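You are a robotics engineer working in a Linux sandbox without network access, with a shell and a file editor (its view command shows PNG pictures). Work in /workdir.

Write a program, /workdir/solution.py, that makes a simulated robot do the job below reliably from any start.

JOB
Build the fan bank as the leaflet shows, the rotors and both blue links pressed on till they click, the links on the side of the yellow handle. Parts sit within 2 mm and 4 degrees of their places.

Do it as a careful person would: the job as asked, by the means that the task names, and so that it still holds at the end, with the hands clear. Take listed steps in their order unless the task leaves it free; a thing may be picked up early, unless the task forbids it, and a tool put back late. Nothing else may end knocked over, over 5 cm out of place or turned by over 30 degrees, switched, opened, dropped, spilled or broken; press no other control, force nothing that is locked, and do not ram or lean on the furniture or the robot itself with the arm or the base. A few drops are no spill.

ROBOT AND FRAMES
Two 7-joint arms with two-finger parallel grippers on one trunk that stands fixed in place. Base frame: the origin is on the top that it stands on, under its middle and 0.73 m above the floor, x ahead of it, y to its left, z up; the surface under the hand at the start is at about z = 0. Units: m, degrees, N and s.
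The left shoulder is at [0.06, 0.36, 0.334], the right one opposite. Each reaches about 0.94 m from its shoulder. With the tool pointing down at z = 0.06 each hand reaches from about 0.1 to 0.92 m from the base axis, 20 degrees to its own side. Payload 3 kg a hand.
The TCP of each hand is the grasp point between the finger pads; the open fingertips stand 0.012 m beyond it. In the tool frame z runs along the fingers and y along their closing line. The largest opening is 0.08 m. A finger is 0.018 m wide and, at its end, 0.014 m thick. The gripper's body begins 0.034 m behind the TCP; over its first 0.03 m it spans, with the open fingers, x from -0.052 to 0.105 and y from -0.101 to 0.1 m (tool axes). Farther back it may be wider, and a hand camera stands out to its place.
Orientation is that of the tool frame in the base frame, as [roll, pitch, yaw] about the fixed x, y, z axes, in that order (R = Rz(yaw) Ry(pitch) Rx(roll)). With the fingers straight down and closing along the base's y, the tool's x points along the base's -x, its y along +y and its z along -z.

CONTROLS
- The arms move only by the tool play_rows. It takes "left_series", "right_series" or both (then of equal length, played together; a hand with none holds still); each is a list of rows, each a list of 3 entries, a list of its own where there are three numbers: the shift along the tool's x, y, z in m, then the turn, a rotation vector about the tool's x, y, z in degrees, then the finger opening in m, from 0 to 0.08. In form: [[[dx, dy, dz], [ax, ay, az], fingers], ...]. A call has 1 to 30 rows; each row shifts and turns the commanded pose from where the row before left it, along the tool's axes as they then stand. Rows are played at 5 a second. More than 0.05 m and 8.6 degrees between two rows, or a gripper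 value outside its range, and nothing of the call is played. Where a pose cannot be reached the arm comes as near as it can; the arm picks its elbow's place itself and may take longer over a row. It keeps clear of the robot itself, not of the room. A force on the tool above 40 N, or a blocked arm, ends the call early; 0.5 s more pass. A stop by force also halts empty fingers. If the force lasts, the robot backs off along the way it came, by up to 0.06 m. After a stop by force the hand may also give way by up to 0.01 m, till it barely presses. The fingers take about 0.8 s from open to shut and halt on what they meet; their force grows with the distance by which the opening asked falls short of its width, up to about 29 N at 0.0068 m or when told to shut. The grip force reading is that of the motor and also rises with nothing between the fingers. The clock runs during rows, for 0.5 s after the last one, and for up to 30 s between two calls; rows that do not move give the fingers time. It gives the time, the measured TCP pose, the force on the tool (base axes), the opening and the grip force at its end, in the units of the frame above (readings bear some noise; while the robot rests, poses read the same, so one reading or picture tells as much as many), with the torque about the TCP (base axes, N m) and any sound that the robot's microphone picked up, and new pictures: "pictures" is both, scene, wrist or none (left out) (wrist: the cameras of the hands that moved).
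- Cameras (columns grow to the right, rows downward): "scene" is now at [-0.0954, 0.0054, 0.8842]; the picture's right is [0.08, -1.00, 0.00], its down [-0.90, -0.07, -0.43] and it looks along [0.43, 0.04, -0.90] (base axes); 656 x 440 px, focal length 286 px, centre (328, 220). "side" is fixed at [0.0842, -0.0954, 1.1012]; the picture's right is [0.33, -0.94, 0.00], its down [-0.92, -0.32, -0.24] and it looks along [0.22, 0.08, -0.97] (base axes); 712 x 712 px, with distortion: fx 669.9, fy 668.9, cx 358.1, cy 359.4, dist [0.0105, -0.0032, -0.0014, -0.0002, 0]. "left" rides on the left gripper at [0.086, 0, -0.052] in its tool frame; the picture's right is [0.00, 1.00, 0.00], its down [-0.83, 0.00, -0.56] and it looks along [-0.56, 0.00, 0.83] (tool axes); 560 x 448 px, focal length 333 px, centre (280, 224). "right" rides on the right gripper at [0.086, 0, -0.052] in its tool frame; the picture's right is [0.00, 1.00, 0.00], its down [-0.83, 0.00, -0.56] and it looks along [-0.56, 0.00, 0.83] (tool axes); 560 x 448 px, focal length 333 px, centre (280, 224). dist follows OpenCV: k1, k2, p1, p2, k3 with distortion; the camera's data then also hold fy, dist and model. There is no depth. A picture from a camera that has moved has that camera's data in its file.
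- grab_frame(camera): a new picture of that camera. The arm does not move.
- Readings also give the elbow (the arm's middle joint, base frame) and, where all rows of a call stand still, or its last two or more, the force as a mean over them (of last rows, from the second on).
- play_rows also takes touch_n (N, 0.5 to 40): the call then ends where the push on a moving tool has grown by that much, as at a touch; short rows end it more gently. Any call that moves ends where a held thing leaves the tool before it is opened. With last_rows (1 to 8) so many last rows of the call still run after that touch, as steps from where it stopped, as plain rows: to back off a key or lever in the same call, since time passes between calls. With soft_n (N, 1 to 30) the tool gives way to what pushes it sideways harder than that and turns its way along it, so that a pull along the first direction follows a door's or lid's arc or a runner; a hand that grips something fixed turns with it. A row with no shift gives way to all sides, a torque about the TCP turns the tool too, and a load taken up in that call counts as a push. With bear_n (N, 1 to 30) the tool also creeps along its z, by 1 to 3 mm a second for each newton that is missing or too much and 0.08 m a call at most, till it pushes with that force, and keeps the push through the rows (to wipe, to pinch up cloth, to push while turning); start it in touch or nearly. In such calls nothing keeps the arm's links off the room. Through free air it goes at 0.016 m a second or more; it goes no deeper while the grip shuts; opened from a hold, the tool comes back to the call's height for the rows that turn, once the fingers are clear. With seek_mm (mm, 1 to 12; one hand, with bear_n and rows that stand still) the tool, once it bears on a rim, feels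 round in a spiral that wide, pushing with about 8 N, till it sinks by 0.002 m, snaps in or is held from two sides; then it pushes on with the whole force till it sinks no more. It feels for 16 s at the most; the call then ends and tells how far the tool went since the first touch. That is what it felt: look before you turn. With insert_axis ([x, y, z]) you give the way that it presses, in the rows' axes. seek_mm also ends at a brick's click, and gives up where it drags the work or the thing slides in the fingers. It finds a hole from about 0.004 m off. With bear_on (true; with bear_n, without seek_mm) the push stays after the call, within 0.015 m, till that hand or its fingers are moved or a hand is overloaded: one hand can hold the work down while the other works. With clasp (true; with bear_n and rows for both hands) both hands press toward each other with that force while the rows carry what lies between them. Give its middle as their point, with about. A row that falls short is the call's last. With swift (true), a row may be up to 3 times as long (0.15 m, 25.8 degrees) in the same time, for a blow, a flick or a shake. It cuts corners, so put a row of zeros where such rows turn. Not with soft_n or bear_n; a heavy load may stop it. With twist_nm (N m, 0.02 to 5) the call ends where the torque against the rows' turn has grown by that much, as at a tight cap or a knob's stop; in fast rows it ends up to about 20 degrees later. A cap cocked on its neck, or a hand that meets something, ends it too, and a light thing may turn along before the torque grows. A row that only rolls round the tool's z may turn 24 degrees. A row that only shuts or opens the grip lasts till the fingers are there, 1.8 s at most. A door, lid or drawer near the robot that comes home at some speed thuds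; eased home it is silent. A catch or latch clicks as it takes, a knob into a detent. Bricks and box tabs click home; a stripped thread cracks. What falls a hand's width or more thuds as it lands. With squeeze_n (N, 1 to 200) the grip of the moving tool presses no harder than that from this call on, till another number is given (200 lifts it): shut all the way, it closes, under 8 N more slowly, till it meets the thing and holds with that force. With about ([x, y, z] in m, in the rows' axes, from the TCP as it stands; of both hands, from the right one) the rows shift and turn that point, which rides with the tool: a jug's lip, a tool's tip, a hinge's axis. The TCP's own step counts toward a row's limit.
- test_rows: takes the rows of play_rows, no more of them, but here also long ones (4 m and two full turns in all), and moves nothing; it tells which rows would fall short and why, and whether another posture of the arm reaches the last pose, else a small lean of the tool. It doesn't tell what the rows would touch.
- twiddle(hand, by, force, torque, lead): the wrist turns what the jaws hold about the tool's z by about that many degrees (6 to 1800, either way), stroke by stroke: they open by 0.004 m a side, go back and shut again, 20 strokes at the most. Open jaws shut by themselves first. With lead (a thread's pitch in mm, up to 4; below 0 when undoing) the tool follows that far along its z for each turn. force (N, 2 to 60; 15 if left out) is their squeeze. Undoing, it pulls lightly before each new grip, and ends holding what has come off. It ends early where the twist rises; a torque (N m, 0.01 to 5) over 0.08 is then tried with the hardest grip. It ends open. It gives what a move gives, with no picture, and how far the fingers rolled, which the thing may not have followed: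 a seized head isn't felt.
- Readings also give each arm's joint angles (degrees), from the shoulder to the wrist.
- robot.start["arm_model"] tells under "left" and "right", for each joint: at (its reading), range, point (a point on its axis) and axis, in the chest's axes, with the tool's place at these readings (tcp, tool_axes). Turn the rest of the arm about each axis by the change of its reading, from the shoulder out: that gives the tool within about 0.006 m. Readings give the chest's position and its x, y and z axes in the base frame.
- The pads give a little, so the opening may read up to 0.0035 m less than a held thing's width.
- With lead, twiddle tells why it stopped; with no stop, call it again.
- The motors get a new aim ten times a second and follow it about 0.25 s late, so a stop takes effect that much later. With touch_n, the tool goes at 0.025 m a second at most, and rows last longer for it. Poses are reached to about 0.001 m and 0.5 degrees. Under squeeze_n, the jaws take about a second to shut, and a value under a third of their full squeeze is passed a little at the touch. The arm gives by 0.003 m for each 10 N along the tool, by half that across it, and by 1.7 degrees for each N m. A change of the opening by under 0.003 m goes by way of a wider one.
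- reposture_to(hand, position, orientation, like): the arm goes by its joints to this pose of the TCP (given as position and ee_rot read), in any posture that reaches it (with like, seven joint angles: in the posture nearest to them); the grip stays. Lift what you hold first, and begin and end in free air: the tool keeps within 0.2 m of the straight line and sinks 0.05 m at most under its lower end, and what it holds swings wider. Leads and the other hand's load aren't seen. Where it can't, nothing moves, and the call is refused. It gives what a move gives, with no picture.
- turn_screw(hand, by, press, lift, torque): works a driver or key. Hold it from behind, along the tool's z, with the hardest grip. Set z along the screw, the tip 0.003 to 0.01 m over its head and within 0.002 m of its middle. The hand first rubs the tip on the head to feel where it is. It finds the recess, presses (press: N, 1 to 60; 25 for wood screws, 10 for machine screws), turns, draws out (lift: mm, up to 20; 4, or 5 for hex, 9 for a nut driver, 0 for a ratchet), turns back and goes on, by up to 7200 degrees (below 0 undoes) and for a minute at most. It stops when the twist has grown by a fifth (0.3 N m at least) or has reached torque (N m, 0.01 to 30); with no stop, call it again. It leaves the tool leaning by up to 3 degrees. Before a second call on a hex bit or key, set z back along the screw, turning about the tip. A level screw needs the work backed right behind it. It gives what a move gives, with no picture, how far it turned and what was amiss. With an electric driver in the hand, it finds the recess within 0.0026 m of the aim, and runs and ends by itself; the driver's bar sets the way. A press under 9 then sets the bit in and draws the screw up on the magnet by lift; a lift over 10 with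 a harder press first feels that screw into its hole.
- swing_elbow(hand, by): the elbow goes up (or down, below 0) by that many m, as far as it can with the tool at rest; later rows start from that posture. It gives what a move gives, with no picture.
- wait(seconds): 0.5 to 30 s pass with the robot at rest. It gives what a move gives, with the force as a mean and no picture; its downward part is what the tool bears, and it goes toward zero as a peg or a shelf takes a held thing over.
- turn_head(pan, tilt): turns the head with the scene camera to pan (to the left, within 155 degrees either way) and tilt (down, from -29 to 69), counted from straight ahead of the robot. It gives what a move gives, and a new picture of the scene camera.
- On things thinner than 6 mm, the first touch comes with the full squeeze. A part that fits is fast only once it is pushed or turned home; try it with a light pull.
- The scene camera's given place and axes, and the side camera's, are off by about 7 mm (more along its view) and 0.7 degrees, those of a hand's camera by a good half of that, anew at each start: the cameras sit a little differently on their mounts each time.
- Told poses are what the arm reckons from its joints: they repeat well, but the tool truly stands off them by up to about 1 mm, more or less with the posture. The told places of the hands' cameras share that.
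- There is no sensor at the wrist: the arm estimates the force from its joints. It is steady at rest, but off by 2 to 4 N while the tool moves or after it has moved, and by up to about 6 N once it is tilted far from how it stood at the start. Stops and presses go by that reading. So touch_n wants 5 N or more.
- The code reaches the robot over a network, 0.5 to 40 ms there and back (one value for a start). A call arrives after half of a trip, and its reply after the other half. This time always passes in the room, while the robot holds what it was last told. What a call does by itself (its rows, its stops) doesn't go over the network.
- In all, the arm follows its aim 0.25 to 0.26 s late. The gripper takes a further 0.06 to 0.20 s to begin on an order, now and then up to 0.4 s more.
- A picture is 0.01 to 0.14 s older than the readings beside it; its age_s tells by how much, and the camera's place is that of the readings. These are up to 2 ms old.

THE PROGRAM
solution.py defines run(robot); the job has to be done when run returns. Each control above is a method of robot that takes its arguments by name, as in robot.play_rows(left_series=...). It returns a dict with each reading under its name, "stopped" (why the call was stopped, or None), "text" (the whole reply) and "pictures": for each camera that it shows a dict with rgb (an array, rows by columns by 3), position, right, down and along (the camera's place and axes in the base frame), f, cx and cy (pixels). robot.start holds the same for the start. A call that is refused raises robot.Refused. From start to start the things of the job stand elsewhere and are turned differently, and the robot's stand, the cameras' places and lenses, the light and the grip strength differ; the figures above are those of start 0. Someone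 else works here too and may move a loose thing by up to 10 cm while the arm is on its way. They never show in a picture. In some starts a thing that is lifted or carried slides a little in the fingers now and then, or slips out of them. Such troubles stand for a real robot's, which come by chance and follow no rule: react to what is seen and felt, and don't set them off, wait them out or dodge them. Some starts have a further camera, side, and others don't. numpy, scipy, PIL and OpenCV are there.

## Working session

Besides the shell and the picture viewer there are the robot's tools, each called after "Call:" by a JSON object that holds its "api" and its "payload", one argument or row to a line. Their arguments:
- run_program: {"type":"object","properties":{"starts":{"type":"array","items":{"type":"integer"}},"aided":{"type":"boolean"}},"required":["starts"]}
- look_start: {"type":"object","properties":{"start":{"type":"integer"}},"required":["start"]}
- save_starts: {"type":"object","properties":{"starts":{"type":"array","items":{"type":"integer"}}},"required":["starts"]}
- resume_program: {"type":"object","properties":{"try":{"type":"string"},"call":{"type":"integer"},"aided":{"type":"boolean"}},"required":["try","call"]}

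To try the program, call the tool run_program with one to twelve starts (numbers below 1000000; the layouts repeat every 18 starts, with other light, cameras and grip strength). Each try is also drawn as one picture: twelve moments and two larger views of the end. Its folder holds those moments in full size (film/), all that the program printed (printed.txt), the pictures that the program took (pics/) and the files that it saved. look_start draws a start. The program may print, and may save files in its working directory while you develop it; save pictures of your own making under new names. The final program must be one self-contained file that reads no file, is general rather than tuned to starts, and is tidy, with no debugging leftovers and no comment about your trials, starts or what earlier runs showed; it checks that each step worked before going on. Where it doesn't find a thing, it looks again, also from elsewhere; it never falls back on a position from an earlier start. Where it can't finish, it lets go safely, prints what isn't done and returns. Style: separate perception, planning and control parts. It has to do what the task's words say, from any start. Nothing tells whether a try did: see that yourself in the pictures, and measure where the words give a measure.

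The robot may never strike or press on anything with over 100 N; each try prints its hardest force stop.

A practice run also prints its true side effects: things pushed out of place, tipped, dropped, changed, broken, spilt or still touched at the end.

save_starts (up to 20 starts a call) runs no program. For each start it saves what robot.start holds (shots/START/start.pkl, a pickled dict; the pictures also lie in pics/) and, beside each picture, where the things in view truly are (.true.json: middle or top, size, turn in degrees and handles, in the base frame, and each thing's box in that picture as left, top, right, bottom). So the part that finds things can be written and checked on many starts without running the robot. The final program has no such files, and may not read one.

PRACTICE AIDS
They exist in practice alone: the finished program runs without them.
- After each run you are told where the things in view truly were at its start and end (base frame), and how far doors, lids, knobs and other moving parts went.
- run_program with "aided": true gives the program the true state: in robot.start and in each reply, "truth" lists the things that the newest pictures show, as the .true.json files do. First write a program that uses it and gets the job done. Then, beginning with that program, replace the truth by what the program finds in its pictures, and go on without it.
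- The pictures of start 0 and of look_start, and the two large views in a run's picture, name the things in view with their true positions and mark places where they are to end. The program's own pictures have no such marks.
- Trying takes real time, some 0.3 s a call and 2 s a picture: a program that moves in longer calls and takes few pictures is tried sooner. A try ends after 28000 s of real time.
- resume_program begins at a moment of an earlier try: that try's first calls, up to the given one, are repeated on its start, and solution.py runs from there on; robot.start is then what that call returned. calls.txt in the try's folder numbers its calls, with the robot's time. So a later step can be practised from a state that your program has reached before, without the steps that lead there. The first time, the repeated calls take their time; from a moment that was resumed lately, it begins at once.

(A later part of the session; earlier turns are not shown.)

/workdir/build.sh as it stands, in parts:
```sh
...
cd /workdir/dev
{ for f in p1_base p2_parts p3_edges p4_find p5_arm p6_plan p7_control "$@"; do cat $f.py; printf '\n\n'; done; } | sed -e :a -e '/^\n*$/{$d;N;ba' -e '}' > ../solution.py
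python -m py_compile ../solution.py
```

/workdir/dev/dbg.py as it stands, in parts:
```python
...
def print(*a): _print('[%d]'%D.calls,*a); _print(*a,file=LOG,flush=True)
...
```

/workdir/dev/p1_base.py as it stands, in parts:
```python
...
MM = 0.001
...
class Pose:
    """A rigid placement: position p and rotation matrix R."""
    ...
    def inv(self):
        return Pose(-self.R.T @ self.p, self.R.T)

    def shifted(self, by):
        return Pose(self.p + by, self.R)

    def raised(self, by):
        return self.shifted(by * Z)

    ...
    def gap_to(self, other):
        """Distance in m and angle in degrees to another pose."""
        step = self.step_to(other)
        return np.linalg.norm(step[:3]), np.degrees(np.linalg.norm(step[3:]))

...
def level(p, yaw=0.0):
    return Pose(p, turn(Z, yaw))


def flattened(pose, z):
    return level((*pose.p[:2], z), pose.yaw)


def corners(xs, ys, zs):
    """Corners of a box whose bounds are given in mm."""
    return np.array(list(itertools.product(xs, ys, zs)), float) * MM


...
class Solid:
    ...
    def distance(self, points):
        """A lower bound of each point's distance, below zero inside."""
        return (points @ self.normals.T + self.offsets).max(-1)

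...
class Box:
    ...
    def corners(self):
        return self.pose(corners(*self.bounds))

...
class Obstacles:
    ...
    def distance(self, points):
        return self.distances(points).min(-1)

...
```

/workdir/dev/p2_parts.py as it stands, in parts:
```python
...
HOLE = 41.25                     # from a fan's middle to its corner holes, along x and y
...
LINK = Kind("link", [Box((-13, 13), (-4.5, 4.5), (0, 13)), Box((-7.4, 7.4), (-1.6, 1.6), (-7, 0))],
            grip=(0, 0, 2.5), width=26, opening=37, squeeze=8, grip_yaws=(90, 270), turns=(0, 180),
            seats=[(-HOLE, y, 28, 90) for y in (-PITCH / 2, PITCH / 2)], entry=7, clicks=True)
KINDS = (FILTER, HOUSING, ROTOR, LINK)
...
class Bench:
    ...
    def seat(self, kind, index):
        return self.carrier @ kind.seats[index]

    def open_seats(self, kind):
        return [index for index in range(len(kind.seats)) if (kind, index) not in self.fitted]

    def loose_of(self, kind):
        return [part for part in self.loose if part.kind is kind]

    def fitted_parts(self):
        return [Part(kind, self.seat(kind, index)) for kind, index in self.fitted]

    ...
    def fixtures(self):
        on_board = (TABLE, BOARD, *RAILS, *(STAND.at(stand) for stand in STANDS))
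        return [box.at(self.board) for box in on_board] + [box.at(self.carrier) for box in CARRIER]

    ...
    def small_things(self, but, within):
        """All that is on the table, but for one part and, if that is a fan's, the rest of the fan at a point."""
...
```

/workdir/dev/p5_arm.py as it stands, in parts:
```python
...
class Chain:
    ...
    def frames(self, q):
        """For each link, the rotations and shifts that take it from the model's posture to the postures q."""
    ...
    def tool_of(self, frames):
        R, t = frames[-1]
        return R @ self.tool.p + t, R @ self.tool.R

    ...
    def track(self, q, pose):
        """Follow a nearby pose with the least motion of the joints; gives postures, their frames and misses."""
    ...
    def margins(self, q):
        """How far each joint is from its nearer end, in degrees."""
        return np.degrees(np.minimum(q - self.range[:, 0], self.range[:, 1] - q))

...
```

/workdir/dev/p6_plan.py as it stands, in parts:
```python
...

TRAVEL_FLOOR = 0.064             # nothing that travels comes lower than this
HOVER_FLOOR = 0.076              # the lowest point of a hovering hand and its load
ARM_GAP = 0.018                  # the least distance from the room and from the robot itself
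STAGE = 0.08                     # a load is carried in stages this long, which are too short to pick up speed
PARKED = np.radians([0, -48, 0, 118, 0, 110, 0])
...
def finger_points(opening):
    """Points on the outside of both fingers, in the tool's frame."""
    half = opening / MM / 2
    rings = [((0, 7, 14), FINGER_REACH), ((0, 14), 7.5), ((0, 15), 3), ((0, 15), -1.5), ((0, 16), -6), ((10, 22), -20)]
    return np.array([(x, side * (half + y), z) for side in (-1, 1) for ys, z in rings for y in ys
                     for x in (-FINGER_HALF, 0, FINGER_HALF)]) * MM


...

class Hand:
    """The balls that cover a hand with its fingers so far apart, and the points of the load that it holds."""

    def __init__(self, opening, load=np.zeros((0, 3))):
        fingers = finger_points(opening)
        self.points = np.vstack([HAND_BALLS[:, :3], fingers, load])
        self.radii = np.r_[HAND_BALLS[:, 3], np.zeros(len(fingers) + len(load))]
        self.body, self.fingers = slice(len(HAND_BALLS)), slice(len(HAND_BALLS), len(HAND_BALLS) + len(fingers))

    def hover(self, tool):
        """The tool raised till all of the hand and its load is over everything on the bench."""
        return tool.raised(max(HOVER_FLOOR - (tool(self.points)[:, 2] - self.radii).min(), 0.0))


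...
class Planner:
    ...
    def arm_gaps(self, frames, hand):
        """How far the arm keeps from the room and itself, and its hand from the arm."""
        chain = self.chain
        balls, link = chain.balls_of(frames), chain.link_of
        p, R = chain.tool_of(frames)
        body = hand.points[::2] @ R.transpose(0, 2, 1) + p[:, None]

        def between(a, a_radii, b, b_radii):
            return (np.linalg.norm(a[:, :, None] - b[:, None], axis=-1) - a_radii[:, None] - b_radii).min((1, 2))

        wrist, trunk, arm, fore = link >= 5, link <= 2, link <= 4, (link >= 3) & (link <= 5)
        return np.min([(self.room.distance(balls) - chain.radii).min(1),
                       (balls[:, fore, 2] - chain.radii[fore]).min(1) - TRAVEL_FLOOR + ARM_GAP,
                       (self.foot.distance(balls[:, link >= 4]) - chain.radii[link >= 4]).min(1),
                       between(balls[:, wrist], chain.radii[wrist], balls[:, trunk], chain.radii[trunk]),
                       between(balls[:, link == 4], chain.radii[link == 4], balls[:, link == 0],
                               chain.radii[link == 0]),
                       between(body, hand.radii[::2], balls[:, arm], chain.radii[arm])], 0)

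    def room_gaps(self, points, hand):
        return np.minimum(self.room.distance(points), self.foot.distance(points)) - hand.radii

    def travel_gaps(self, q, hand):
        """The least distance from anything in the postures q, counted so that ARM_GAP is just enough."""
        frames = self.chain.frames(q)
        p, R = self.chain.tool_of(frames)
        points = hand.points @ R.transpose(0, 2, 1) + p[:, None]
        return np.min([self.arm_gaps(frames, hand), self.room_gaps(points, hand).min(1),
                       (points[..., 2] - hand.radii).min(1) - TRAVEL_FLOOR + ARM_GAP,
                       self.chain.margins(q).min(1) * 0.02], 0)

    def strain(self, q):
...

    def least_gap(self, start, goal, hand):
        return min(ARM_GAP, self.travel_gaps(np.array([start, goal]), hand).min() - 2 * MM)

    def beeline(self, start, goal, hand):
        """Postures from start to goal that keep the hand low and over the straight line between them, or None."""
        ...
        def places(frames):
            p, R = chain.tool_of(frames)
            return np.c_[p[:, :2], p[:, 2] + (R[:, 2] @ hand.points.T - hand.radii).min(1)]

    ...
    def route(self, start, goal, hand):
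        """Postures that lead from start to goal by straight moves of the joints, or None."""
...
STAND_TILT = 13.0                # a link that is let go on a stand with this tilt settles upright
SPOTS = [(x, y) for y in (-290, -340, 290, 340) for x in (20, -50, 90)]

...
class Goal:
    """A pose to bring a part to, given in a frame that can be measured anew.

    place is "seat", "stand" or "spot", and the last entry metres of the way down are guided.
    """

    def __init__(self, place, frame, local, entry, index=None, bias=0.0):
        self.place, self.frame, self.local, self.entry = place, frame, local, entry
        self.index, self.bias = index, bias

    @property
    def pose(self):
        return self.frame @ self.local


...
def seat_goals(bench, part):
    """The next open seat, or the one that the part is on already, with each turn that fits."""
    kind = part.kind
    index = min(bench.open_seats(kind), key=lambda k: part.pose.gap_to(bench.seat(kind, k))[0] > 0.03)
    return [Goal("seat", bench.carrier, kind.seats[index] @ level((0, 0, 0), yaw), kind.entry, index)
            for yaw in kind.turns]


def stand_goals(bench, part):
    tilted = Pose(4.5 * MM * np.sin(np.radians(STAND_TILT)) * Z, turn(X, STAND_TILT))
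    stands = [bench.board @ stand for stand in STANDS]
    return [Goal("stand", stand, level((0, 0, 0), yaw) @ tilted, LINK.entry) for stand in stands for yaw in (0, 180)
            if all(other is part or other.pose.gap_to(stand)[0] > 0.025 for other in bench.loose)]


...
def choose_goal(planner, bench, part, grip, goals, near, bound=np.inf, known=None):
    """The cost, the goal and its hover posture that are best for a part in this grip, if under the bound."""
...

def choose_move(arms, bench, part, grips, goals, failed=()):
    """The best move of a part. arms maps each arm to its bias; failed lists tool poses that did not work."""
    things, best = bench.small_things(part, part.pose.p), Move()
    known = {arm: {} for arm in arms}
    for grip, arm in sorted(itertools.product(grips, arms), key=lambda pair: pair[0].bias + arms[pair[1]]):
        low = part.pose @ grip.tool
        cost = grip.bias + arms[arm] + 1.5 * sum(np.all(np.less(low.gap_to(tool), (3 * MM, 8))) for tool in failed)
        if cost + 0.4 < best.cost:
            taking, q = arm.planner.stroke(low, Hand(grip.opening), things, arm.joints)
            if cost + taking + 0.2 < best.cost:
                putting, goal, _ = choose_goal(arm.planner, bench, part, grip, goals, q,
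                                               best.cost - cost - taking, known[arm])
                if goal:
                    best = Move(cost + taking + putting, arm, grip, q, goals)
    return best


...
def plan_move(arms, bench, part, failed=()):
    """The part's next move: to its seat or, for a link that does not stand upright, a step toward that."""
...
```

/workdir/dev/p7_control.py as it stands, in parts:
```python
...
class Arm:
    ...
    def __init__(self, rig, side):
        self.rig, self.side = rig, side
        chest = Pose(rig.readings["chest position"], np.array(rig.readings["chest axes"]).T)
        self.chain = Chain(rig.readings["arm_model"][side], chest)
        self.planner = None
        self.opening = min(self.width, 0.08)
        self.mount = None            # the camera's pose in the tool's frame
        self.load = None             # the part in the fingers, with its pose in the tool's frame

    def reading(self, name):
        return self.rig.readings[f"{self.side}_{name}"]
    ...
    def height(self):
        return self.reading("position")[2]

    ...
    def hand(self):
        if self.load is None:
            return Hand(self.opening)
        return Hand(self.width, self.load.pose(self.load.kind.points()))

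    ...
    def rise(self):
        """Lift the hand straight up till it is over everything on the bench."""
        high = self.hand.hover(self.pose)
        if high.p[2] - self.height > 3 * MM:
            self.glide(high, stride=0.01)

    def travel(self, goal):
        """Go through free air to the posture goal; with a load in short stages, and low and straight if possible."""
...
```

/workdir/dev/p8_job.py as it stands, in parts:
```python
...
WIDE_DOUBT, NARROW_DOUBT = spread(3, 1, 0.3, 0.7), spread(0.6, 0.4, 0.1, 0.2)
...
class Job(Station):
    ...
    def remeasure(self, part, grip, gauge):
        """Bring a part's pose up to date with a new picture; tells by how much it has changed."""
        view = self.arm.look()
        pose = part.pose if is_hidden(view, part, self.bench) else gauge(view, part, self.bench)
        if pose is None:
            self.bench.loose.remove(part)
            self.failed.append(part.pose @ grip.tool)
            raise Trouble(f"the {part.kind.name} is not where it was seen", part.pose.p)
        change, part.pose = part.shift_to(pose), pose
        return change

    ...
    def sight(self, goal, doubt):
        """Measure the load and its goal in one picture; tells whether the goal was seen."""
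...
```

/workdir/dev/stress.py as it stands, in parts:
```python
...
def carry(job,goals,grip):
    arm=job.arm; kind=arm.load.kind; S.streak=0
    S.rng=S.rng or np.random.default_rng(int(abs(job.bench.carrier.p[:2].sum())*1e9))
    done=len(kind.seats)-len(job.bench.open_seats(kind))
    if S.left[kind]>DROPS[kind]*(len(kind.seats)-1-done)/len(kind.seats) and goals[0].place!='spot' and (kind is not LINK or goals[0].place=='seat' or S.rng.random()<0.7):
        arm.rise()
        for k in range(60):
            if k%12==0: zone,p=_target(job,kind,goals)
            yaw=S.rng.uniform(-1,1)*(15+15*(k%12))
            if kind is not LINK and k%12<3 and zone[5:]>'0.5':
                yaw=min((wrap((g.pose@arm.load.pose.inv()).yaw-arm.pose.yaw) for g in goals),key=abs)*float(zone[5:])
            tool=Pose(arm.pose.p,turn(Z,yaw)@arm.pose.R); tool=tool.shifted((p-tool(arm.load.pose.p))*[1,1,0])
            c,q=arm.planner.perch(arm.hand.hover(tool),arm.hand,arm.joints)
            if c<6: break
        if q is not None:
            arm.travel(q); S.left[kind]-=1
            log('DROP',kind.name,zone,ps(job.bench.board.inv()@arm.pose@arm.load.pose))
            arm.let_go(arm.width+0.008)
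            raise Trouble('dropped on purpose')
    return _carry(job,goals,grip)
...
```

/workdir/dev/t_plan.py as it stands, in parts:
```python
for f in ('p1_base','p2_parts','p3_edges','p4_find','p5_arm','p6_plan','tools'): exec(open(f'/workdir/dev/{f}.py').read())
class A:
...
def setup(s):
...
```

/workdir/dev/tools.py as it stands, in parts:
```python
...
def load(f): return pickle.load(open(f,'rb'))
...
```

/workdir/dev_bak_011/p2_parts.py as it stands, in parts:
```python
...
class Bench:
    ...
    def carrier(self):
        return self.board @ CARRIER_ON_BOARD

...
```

View /workdir/v/a.png

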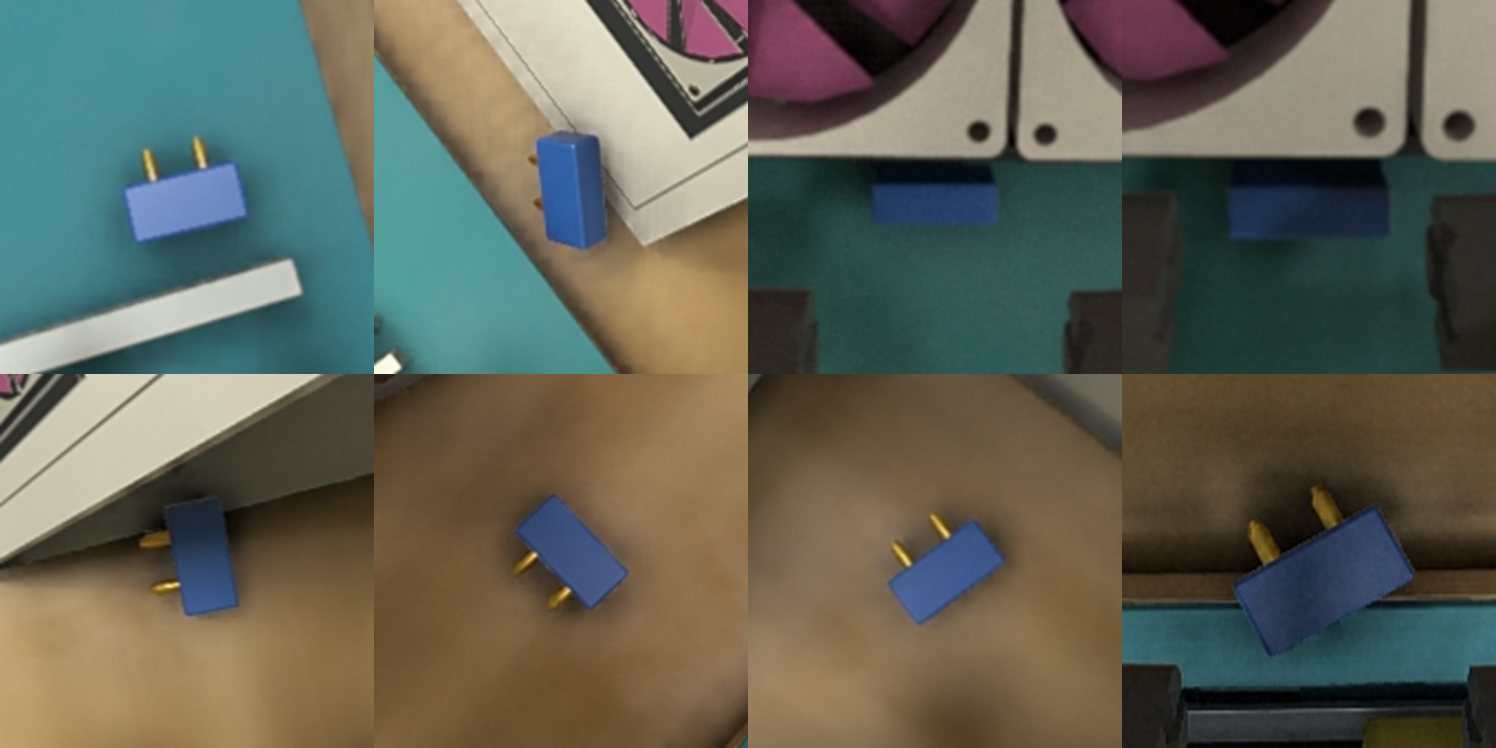

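```bash
cd /workdir; cp -r dev dev_bak_021
python - <<'E'
import re
def sub(f,a,b,n=1):
    s=open(f).read(); assert s.count(a)==n,(f,a,s.count(a)); open(f,'w').write(s.replace(a,b))
P='dev/p6_plan.py'
sub(P,'''TRAVEL_FLOOR = 0.064             # nothing that travels comes lower than this
HOVER_FLOOR = 0.076              # the lowest point of a hovering hand and its load
''','''HOVER_FLOOR = 0.074              # the lowest point of a hovering hand and its load
LOW_HOVER = 0.013                # a link is carried only so far over what is under it: it would bounce away if it fell
SAG = 0.008                      # by how much a hand may come lower on its way than it hovers
''')
sub(P,'STAGE = 0.08 ','STAGE = 0.06 ')
sub(P,'''class Hand:
    """The balls that cover a hand with its fingers so far apart, and the points of the load that it holds."""

    def __init__(self, opening, load=np.zeros((0, 3))):
        fingers = finger_points(opening)
''','''class Relief:
    """The height of all that is on the table, but for one part, with gentle slopes up to each thing."""

    def __init__(self, bench, but):
        self.frame = flattened(bench.board, 0).inv()
        boxes = bench.fixtures() + [box for part in bench.loose + bench.fitted_parts() if part is not but
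                                    for box in part.boxes()]
        points = self.frame([box.corners() for box in boxes])
        self.first, self.last, self.tops = points.min(1)[:, :2], points.max(1)[:, :2], points.max(1)[:, 2]

    def __call__(self, points):
        places = self.frame(points)[..., None, :2]
        aside = np.linalg.norm(places - np.clip(places, self.first, self.last), axis=-1)
        return (self.tops - 0.4 * np.maximum(aside - 0.01, 0)).max(-1)


class Hand:
    """The balls that cover a hand with its fingers so far apart, and the points of the load that it holds.

    It hovers over everything on the bench or, given a relief, just over that.
    """

    def __init__(self, opening, load=np.zeros((0, 3)), relief=None):
        self.relief, fingers = relief, finger_points(opening)
''')
sub(P,'''    def hover(self, tool):
        """The tool raised till all of the hand and its load is over everything on the bench."""
        return tool.raised(max(HOVER_FLOOR - (tool(self.points)[:, 2] - self.radii).min(), 0.0))
''','''    def placed(self, p, R):
        """The hand's points for each of these positions and rotations of the tool."""
        return self.points @ R.transpose(0, 2, 1) + p[:, None]

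    def lift(self, points):
        """How far over its hover height the hand is with its points at these places."""
        floor = self.relief(points) + LOW_HOVER if self.relief else HOVER_FLOOR
        return (points[..., 2] - self.radii - floor).min(-1)

    def hover(self, tool):
        """The tool raised till all of the hand and its load is at hover height or higher."""
        return tool.raised(max(-self.lift(tool(self.points)), 0.0))
''')
sub(P,'''        p, R = chain.tool_of(frames)
        body = hand.points[::2] @ R.transpose(0, 2, 1) + p[:, None]
''','''        body = hand.placed(*chain.tool_of(frames))[:, ::2]
''')
sub(P,"min(1) - TRAVEL_FLOOR + ARM_GAP,\n                       (self.foot","min(1) - HOVER_FLOOR + SAG + ARM_GAP,\n                       (self.foot")
sub(P,'''        p, R = self.chain.tool_of(frames)
        points = hand.points @ R.transpose(0, 2, 1) + p[:, None]
        return np.min([self.arm_gaps(frames, hand), self.room_gaps(points, hand).min(1),
                       (points[..., 2] - hand.radii).min(1) - TRAVEL_FLOOR + ARM_GAP,
                       self.chain.margins(q).min(1) * 0.02], 0)
''','''        points = hand.placed(*self.chain.tool_of(frames))
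        return np.min([self.arm_gaps(frames, hand), self.room_gaps(points, hand).min(1),
                       4 * (hand.lift(points) + SAG) + ARM_GAP, self.chain.margins(q).min(1) * 0.02], 0)
''')
sub(P,'''    def least_gap(self''','''    def hovering(self, q, hand, shift):
        """The posture that comes from q when the hand is shifted by so much and brought to its hover height."""
        start = self.chain.pose(q)
        end = hand.hover(start.shifted(shift - HOVER_FLOOR * Z))
        for point in np.linspace(start.p, end.p, 6):
            q = self.chain.track(q[None], Pose(point, start.R))[0][0]
        return q

    def least_gap(self''')
sub(P,"return np.c_[p[:, :2], p[:, 2] + (R[:, 2] @ hand.points.T - hand.radii).min(1)]","return np.c_[p[:, :2], hand.lift(hand.placed(p, R))]")
sub(P,'''def stand_goals(''','''def lead_in(bench, goal, start):
    """The shift from a goal to the place by which a part comes to it from the point start, or None.

    A link comes to its seat along the seam between two housings, so that it could not fall into a fan.
    """
    if goal.place != "seat" or goal.kind is not LINK:
        return None
    side = np.sign(bench.carrier.inv()(start)[0])
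    return (side * SEAM_END * MM - goal.local.p[0]) * bench.carrier.R[:, 0]


def stand_goals(''')
E
grep -n "TRAVEL_FLOOR" dev/*.py
```

```text
(no output)
```

```bash
cd /workdir; cat > dev/sub.py <<'E'
def sub(f,a,b,n=1):
    f='/workdir/dev/'+f+'.py'; s=open(f).read(); assert s.count(a)==n,(f,a,s.count(a)); open(f,'w').write(s.replace(a,b))
E
python - <<'E'
exec(open('dev/sub.py').read())
P='p6_plan'
s=open('dev/p6_plan.py').read(); a=s.index('def lead_in('); b=s.index('def stand_goals(')
open('dev/p6_plan.py','w').write(s[:a]+s[b:])
sub(P,'''    place is "seat", "stand" or "spot", and the last entry metres of the way down are guided.
    """

    def __init__(self, place, frame, local, entry, index=None, bias=0.0):
        self.place, self.frame, self.local, self.entry = place, frame, local, entry
        self.index, self.bias = index, bias
''','''    place is "seat", "stand" or "spot", and the last entry metres of the way down are guided. via is the shift in
    that frame to a place by which the part should come.
    """

    def __init__(self, place, frame, local, entry, index=None, via=np.zeros(3)):
        self.place, self.frame, self.local, self.entry = place, frame, local, entry
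        self.index, self.via, self.bias = index, via, 0.0
''')
sub(P,'''    """The next open seat, or the one that the part is on already, with each turn that fits."""
    kind = part.kind
    index = min(bench.open_seats(kind), key=lambda k: part.pose.gap_to(bench.seat(kind, k))[0] > 0.03)
    return [Goal("seat", bench.carrier, kind.seats[index] @ level((0, 0, 0), yaw), kind.entry, index)
''','''    """The next open seat, or the one that the part is on already, with each turn that fits.

    A link comes along the seam between two housings, so that it would not land in a fan if it fell.
    """
    kind = part.kind
    index = min(bench.open_seats(kind), key=lambda k: part.pose.gap_to(bench.seat(kind, k))[0] > 0.03)
    via = (kind is LINK) * (np.sign(bench.carrier.inv()(part.pose.p)[0]) * SEAM_END + HOLE) * MM * X
    return [Goal("seat", bench.carrier, kind.seats[index] @ level((0, 0, 0), yaw), kind.entry, index, via)
''')
sub(P,'''SPOTS = [''','''SEAM_END = 70.0                  # mm from the carrier's middle line
SPOTS = [''')
sub(P,'''def choose_move(''','''def way_in(planner, goal, q, hand, start):
    """The hover postures by which a load comes from the point start to a goal that is reached from posture q."""
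    last, via = planner.hovering(q, hand, 0), planner.hovering(q, hand, goal.frame.R @ goal.via)
    useful = 0 < np.linalg.norm(goal.via) < np.linalg.norm(goal.pose.p - start)
    return [via, last] if useful and planner.travel_gaps(via[None], hand)[0] > ARM_GAP else [last]


def choose_move(''')
C='p7_control'
sub(C,'''        self.load = None             # the part in the fingers, with its pose in the tool's frame
''','''        self.load = None             # the part in the fingers, with its pose in the tool's frame
        self.relief = None           # what the load is to be carried just over, if it is not carried high
''')
sub(C,"return Hand(self.width, self.load.pose(self.load.kind.points()))","return Hand(self.width, self.load.pose(self.load.kind.points()), self.relief)")
sub(C,"Lift the hand straight up till it is over everything on the bench.","Lift the hand straight up to its hover height.")
J='p8_job'
sub(J,'''        self.bench.loose.remove(part)

    def put''','''        self.bench.loose.remove(part)
        arm.relief = Relief(self.bench) if part.kind is LINK else None

    def put''')
sub(J,'''        arm.travel(q)
        if not self.sight(goal, WIDE_DOUBT)''','''        for q in way_in(arm.planner, goal, q, arm.hand, arm.pose.p):
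            arm.travel(q)
        if not self.sight(goal, WIDE_DOUBT)''')
sub(P,'''"""The height of all that is on the table, but for one part, with gentle slopes up to each thing."""

    def __init__(self, bench, but):''','''"""The height of all that is on the table, with gentle slopes up to each thing."""

    def __init__(self, bench):''')
sub(P,'''        boxes = bench.fixtures() + [box for part in bench.loose + bench.fitted_parts() if part is not but
                                    for box in part.boxes()]
''','''        boxes = bench.fixtures() + [box for part in bench.loose + bench.fitted_parts() for box in part.boxes()]
''')
E
cat > dev/t_route.py <<'E'
exec(open('/workdir/dev/t_plan.py').read().split("if __name__")[0])
def survey(pl,q0,hand,way,things):
    qs=np.vstack([np.linspace(a,b,12) for a,b in zip([q0]+way[:-1],way)])
    p,R=pl.chain.tool_of(pl.chain.frames(qs)); pts=hand.placed(p,R)
    return (things.distance(pts)-hand.radii).min(),pts[:,hand.fingers.stop:,2].min(1).max(),np.degrees(np.abs(way[-1]-q0).max()),np.linalg.norm(np.diff(p,axis=0),axis=1).sum()
def routes(s):
    bench,arms=setup(s); act=None; out=[]
    for kind in KINDS:
        for it in range(8):
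            if not bench.open_seats(kind): break
            part=bench.loose_of(kind)[0]; m=plan_move({a:0.3*(a is not act) for a in arms},bench,part)
            if not m.arm: print(s,kind.name,'NO PLAN'); bench.loose.remove(part); bench.fitted.append((kind,bench.open_seats(kind)[0])); continue
            act=m.arm; pl=act.planner; bench.loose.remove(part)
            hand=Hand(m.grip.width,m.grip.tool.inv()(kind.points()),Relief(bench) if kind is LINK else None)
            q0=pl.hovering(m.posture,hand,0); t0=time.time()
            c,g,q1=choose_goal(pl,bench,part,m.grip,m.goals,q0); line=''
            legs=way_in(pl,g,q1,hand,part.pose.p); bad=False
            for q in legs:
                way=pl.beeline(q0,q,hand); tag='B'
                if not way: way=pl.route(q0,q,hand); tag='ROUTE'; bad=True
                if not way: line+=' NOWAY'; q0=q; continue
                r=survey(pl,q0,hand,way,bench.small_things(part,part.pose.p)); q0=q
                line+=' | %s%d gap %.0f top %.0f dq %.0f len %.0f'%(tag,len(way),r[0]*1000,r[1]*1000,r[2],r[3]*1000)
            act.joints=q0
            if kind is LINK or bad: print(s,kind.name,act.side,g.place,'cost %.1f'%m.cost,line,'%.1fs'%(time.time()-t0),flush=True)
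            if g.place=='seat': bench.fitted.append((kind,g.index))
            else: part.pose=g.pose if g.place=='spot' else g.frame; bench.loose.insert(0,part)
for s in map(int,sys.argv[1:]): routes(s)
E
(python dev/t_route.py 0 1 2 3 4 5 6 7 8 > /tmp/a.txt 2>&1 &  python dev/t_route.py 9 10 11 12 13 14 15 16 17 > /tmp/b.txt 2>&1; wait); cat /tmp/a.txt /tmp/b.txt
```

```text
0 link left stand cost 1.2  | B4 gap 9 top 35 dq 67 len 156 0.1s
0 link left seat cost 0.6  | B4 gap 12 top 55 dq 61 len 221 | B2 gap 10 top 60 dq 13 len 112 0.1s
0 link left spot cost 2.3  | B4 gap 13 top 43 dq 68 len 152 0.1s
0 link left stand cost 0.9  | B4 gap 8 top 35 dq 61 len 117 0.1s
0 link left seat cost 0.7  | B6 gap 13 top 55 dq 75 len 309 | B2 gap 10 top 60 dq 13 len 112 0.1s
1 link left seat cost 2.9  | B2 gap 24 top 55 dq 37 len 46 | B1 gap 12 top 60 dq 3 len 29 0.1s
1 link right spot cost 5.0  | B8 gap 12 top 35 dq 154 len 202 0.1s
1 link left stand cost 1.7  | B4 gap 11 top 38 dq 79 len 165 0.1s
1 link left seat cost 0.9  | B5 gap 9 top 55 dq 81 len 263 | B2 gap 10 top 60 dq 15 len 112 0.1s
2 rotor right seat cost 3.6  | ROUTE2 gap 27 top 75 dq 108 len 502 0.6s
2 link right seat cost 5.0  | B7 gap 11 top 57 dq 127 len 398 | B1 gap 12 top 60 dq 9 len 29 1.0s
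2 link left stand cost 3.9  | B6 gap 13 top 36 dq 111 len 53 0.1s
2 link left seat cost 0.8  | B5 gap 9 top 55 dq 62 len 262 | B2 gap 10 top 60 dq 11 len 112 0.1s
3 link left stand cost 1.2  | B8 gap 13 top 39 dq 152 len 46 0.1s
3 link left seat cost 0.6  | B4 gap 12 top 55 dq 61 len 221 | B2 gap 10 top 60 dq 13 len 112 0.1s
3 link left spot cost 2.6  | B3 gap 10 top 32 dq 41 len 180 0.1s
3 link left stand cost 0.8  | ROUTE3 gap 13 top 55 dq 59 len 197 1.1s
3 link left seat cost 0.7  | B6 gap 13 top 55 dq 75 len 309 | B2 gap 10 top 60 dq 13 len 112 0.1s
4 link left stand cost 2.6  | B9 gap 12 top 60 dq 161 len 83 0.1s
4 link left seat cost 0.7  | B3 gap 11 top 55 dq 54 len 179 | B2 gap 10 top 60 dq 13 len 112 0.1s
4 link right stand cost 2.6  | B7 gap 10 top 38 dq 124 len 113 0.1s
4 link right seat cost 0.8  | B5 gap 10 top 55 dq 40 len 263 | B2 gap 10 top 60 dq 14 len 112 0.1s
5 link right spot cost 3.7  | B2 gap 13 top 39 dq 36 len 114 0.1s
5 link left stand cost 1.5  | B5 gap 10 top 35 dq 93 len 89 0.1s
5 link left seat cost 1.9  | B4 gap 11 top 55 dq 79 len 222 | B2 gap 10 top 60 dq 15 len 112 0.1s
5 link right spot cost 3.6  | B3 gap 13 top 27 dq 28 len 126 0.1s
5 link left stand cost 1.4  | B5 gap 10 top 35 dq 93 len 89 0.1s
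5 link right seat cost 0.8  | B6 gap 13 top 55 dq 39 len 309 | B2 gap 10 top 60 dq 14 len 112 0.1s
6 link left spot cost 4.9  | B5 gap 8 top 60 dq 67 len 292 0.1s
6 link left stand cost 1.2  | B5 gap 10 top 35 dq 93 len 89 0.1s
6 link right seat cost 1.8  | B4 gap 12 top 55 dq 53 len 221 | B2 gap 10 top 60 dq 17 len 112 0.1s
6 link right spot cost 3.5  | B3 gap 13 top 27 dq 56 len 147 0.1s
6 link left stand cost 1.2  | B4 gap 10 top 35 dq 76 len 82 0.1s
6 link right seat cost 0.8  | B6 gap 13 top 55 dq 39 len 309 | B2 gap 10 top 60 dq 14 len 112 0.1s
7 link left spot cost 3.1  | B5 gap 13 top 36 dq 92 len 135 0.1s
7 link left stand cost 1.0  | B4 gap 8 top 35 dq 72 len 151 0.1s
7 link left seat cost 0.6  | B4 gap 12 top 55 dq 53 len 221 | B2 gap 10 top 60 dq 13 len 112 0.1s
7 link left spot cost 2.4  | B2 gap 13 top 27 dq 10 len 98 0.1s
7 link left stand cost 1.0  | ROUTE4 gap 9 top 40 dq 58 len 225 1.3s
7 link left seat cost 0.7  | B6 gap 13 top 55 dq 65 len 309 | B2 gap 10 top 60 dq 14 len 112 0.2s
8 link left spot cost 4.6  | B3 gap 13 top 37 dq 33 len 160 0.1s
8 link left stand cost 0.8  | ROUTE4 gap 13 top 61 dq 56 len 216 1.3s
8 link left seat cost 0.6  | B4 gap 12 top 55 dq 53 len 221 | B2 gap 10 top 60 dq 13 len 112 0.1s
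8 link left stand cost 2.0  | B7 gap 12 top 38 dq 129 len 116 0.1s
8 link right seat cost 0.7  | B6 gap 13 top 55 dq 36 len 309 | B2 gap 10 top 60 dq 12 len 112 0.2s
9 link left spot cost 2.8  | B6 gap 12 top 30 dq 120 len 159 0.1s
9 link left stand cost 0.8  | ROUTE3 gap 9 top 63 dq 59 len 175 1.1s
9 link left seat cost 0.6  | B4 gap 12 top 55 dq 61 len 221 | B2 gap 10 top 60 dq 13 len 112 0.1s
9 link right stand cost 3.3  | B10 gap 10 top 35 dq 193 len 182 1.2s
9 link right seat cost 0.7  | B5 gap 10 top 55 dq 31 len 263 | B2 gap 10 top 60 dq 13 len 112 0.1s
10 rotor right seat cost 3.6  | ROUTE2 gap 27 top 75 dq 109 len 503 0.5s
10 link left stand cost 2.1  | B8 gap 13 top 67 dq 153 len 130 0.1s
10 link left seat cost 0.7  | B4 gap 12 top 55 dq 66 len 221 | B2 gap 10 top 60 dq 10 len 112 0.1s
10 link right seat cost 1.8  | B7 gap 11 top 55 dq 84 len 387 | B2 gap 10 top 60 dq 14 len 112 0.2s
11 link right seat cost 1.8  | B2 gap 24 top 55 dq 33 len 42 | B1 gap 12 top 60 dq 3 len 29 0.1s
11 link left stand cost 2.2  | B7 gap 13 top 60 dq 132 len 78 0.1s
11 link left seat cost 0.7  | B6 gap 13 top 55 dq 75 len 309 | B2 gap 10 top 60 dq 13 len 112 0.1s
12 link left spot cost 3.0  | B3 gap 13 top 41 dq 14 len 167 0.1s
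12 link left stand cost 0.8  | B4 gap 6 top 35 dq 61 len 151 0.1s
12 link left seat cost 0.6  | B4 gap 12 top 55 dq 47 len 221 | B2 gap 10 top 60 dq 14 len 112 0.1s
12 link left seat cost 2.6  | B9 gap 10 top 73 dq 180 len 487 | B1 gap 12 top 60 dq 7 len 29 0.2s
13 link right seat cost 1.7  | B8 gap 22 top 55 dq 147 len 68 | B1 gap 12 top 60 dq 4 len 29 0.2s
13 link left seat cost 2.1  | B7 gap 14 top 63 dq 80 len 391 | B1 gap 12 top 60 dq 4 len 29 0.2s
14 link right stand cost 2.6  | B8 gap 10 top 38 dq 143 len 133 0.2s
14 link left seat cost 0.9  | B3 gap 11 top 55 dq 60 len 179 | B2 gap 10 top 60 dq 11 len 112 0.1s
14 link right spot cost 3.5  | B3 gap 12 top 35 dq 44 len 120 0.1s
14 link left stand cost 1.3  | B4 gap 10 top 35 dq 76 len 82 0.1s
14 link right seat cost 0.8  | B6 gap 13 top 55 dq 39 len 309 | B2 gap 10 top 60 dq 14 len 112 0.2s
15 link right stand cost 3.0  | B7 gap 10 top 35 dq 126 len 91 0.2s
15 link right seat cost 0.7  | B4 gap 12 top 55 dq 23 len 221 | B2 gap 10 top 60 dq 14 len 112 0.1s
15 link right stand cost 2.5  | B7 gap 11 top 38 dq 121 len 119 0.2s
15 link right seat cost 0.8  | B5 gap 10 top 55 dq 28 len 263 | B2 gap 10 top 60 dq 13 len 112 0.1s
16 link right seat cost 1.6  | B6 gap 12 top 55 dq 102 len 313 | B2 gap 10 top 60 dq 13 len 112 0.1s
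16 link left spot cost 5.3  | B8 gap 12 top 35 dq 156 len 153 0.2s
16 link left stand cost 0.9  | B4 gap 8 top 35 dq 61 len 117 0.1s
16 link left seat cost 0.7  | B6 gap 13 top 55 dq 75 len 309 | B2 gap 10 top 60 dq 13 len 112 0.1s
17 link right spot cost 3.8  | B5 gap 13 top 45 dq 90 len 120 0.1s
17 link left stand cost 1.4  | B4 gap 10 top 35 dq 76 len 82 0.1s
17 link right seat cost 1.6  | B4 gap 12 top 55 dq 53 len 221 | B2 gap 10 top 60 dq 17 len 112 0.1s
17 link left stand cost 2.6  | B9 gap 13 top 68 dq 165 len 109 0.2s
17 link right seat cost 0.8  | B6 gap 13 top 55 dq 34 len 309 | B2 gap 10 top 60 dq 14 len 112 0.2s
```

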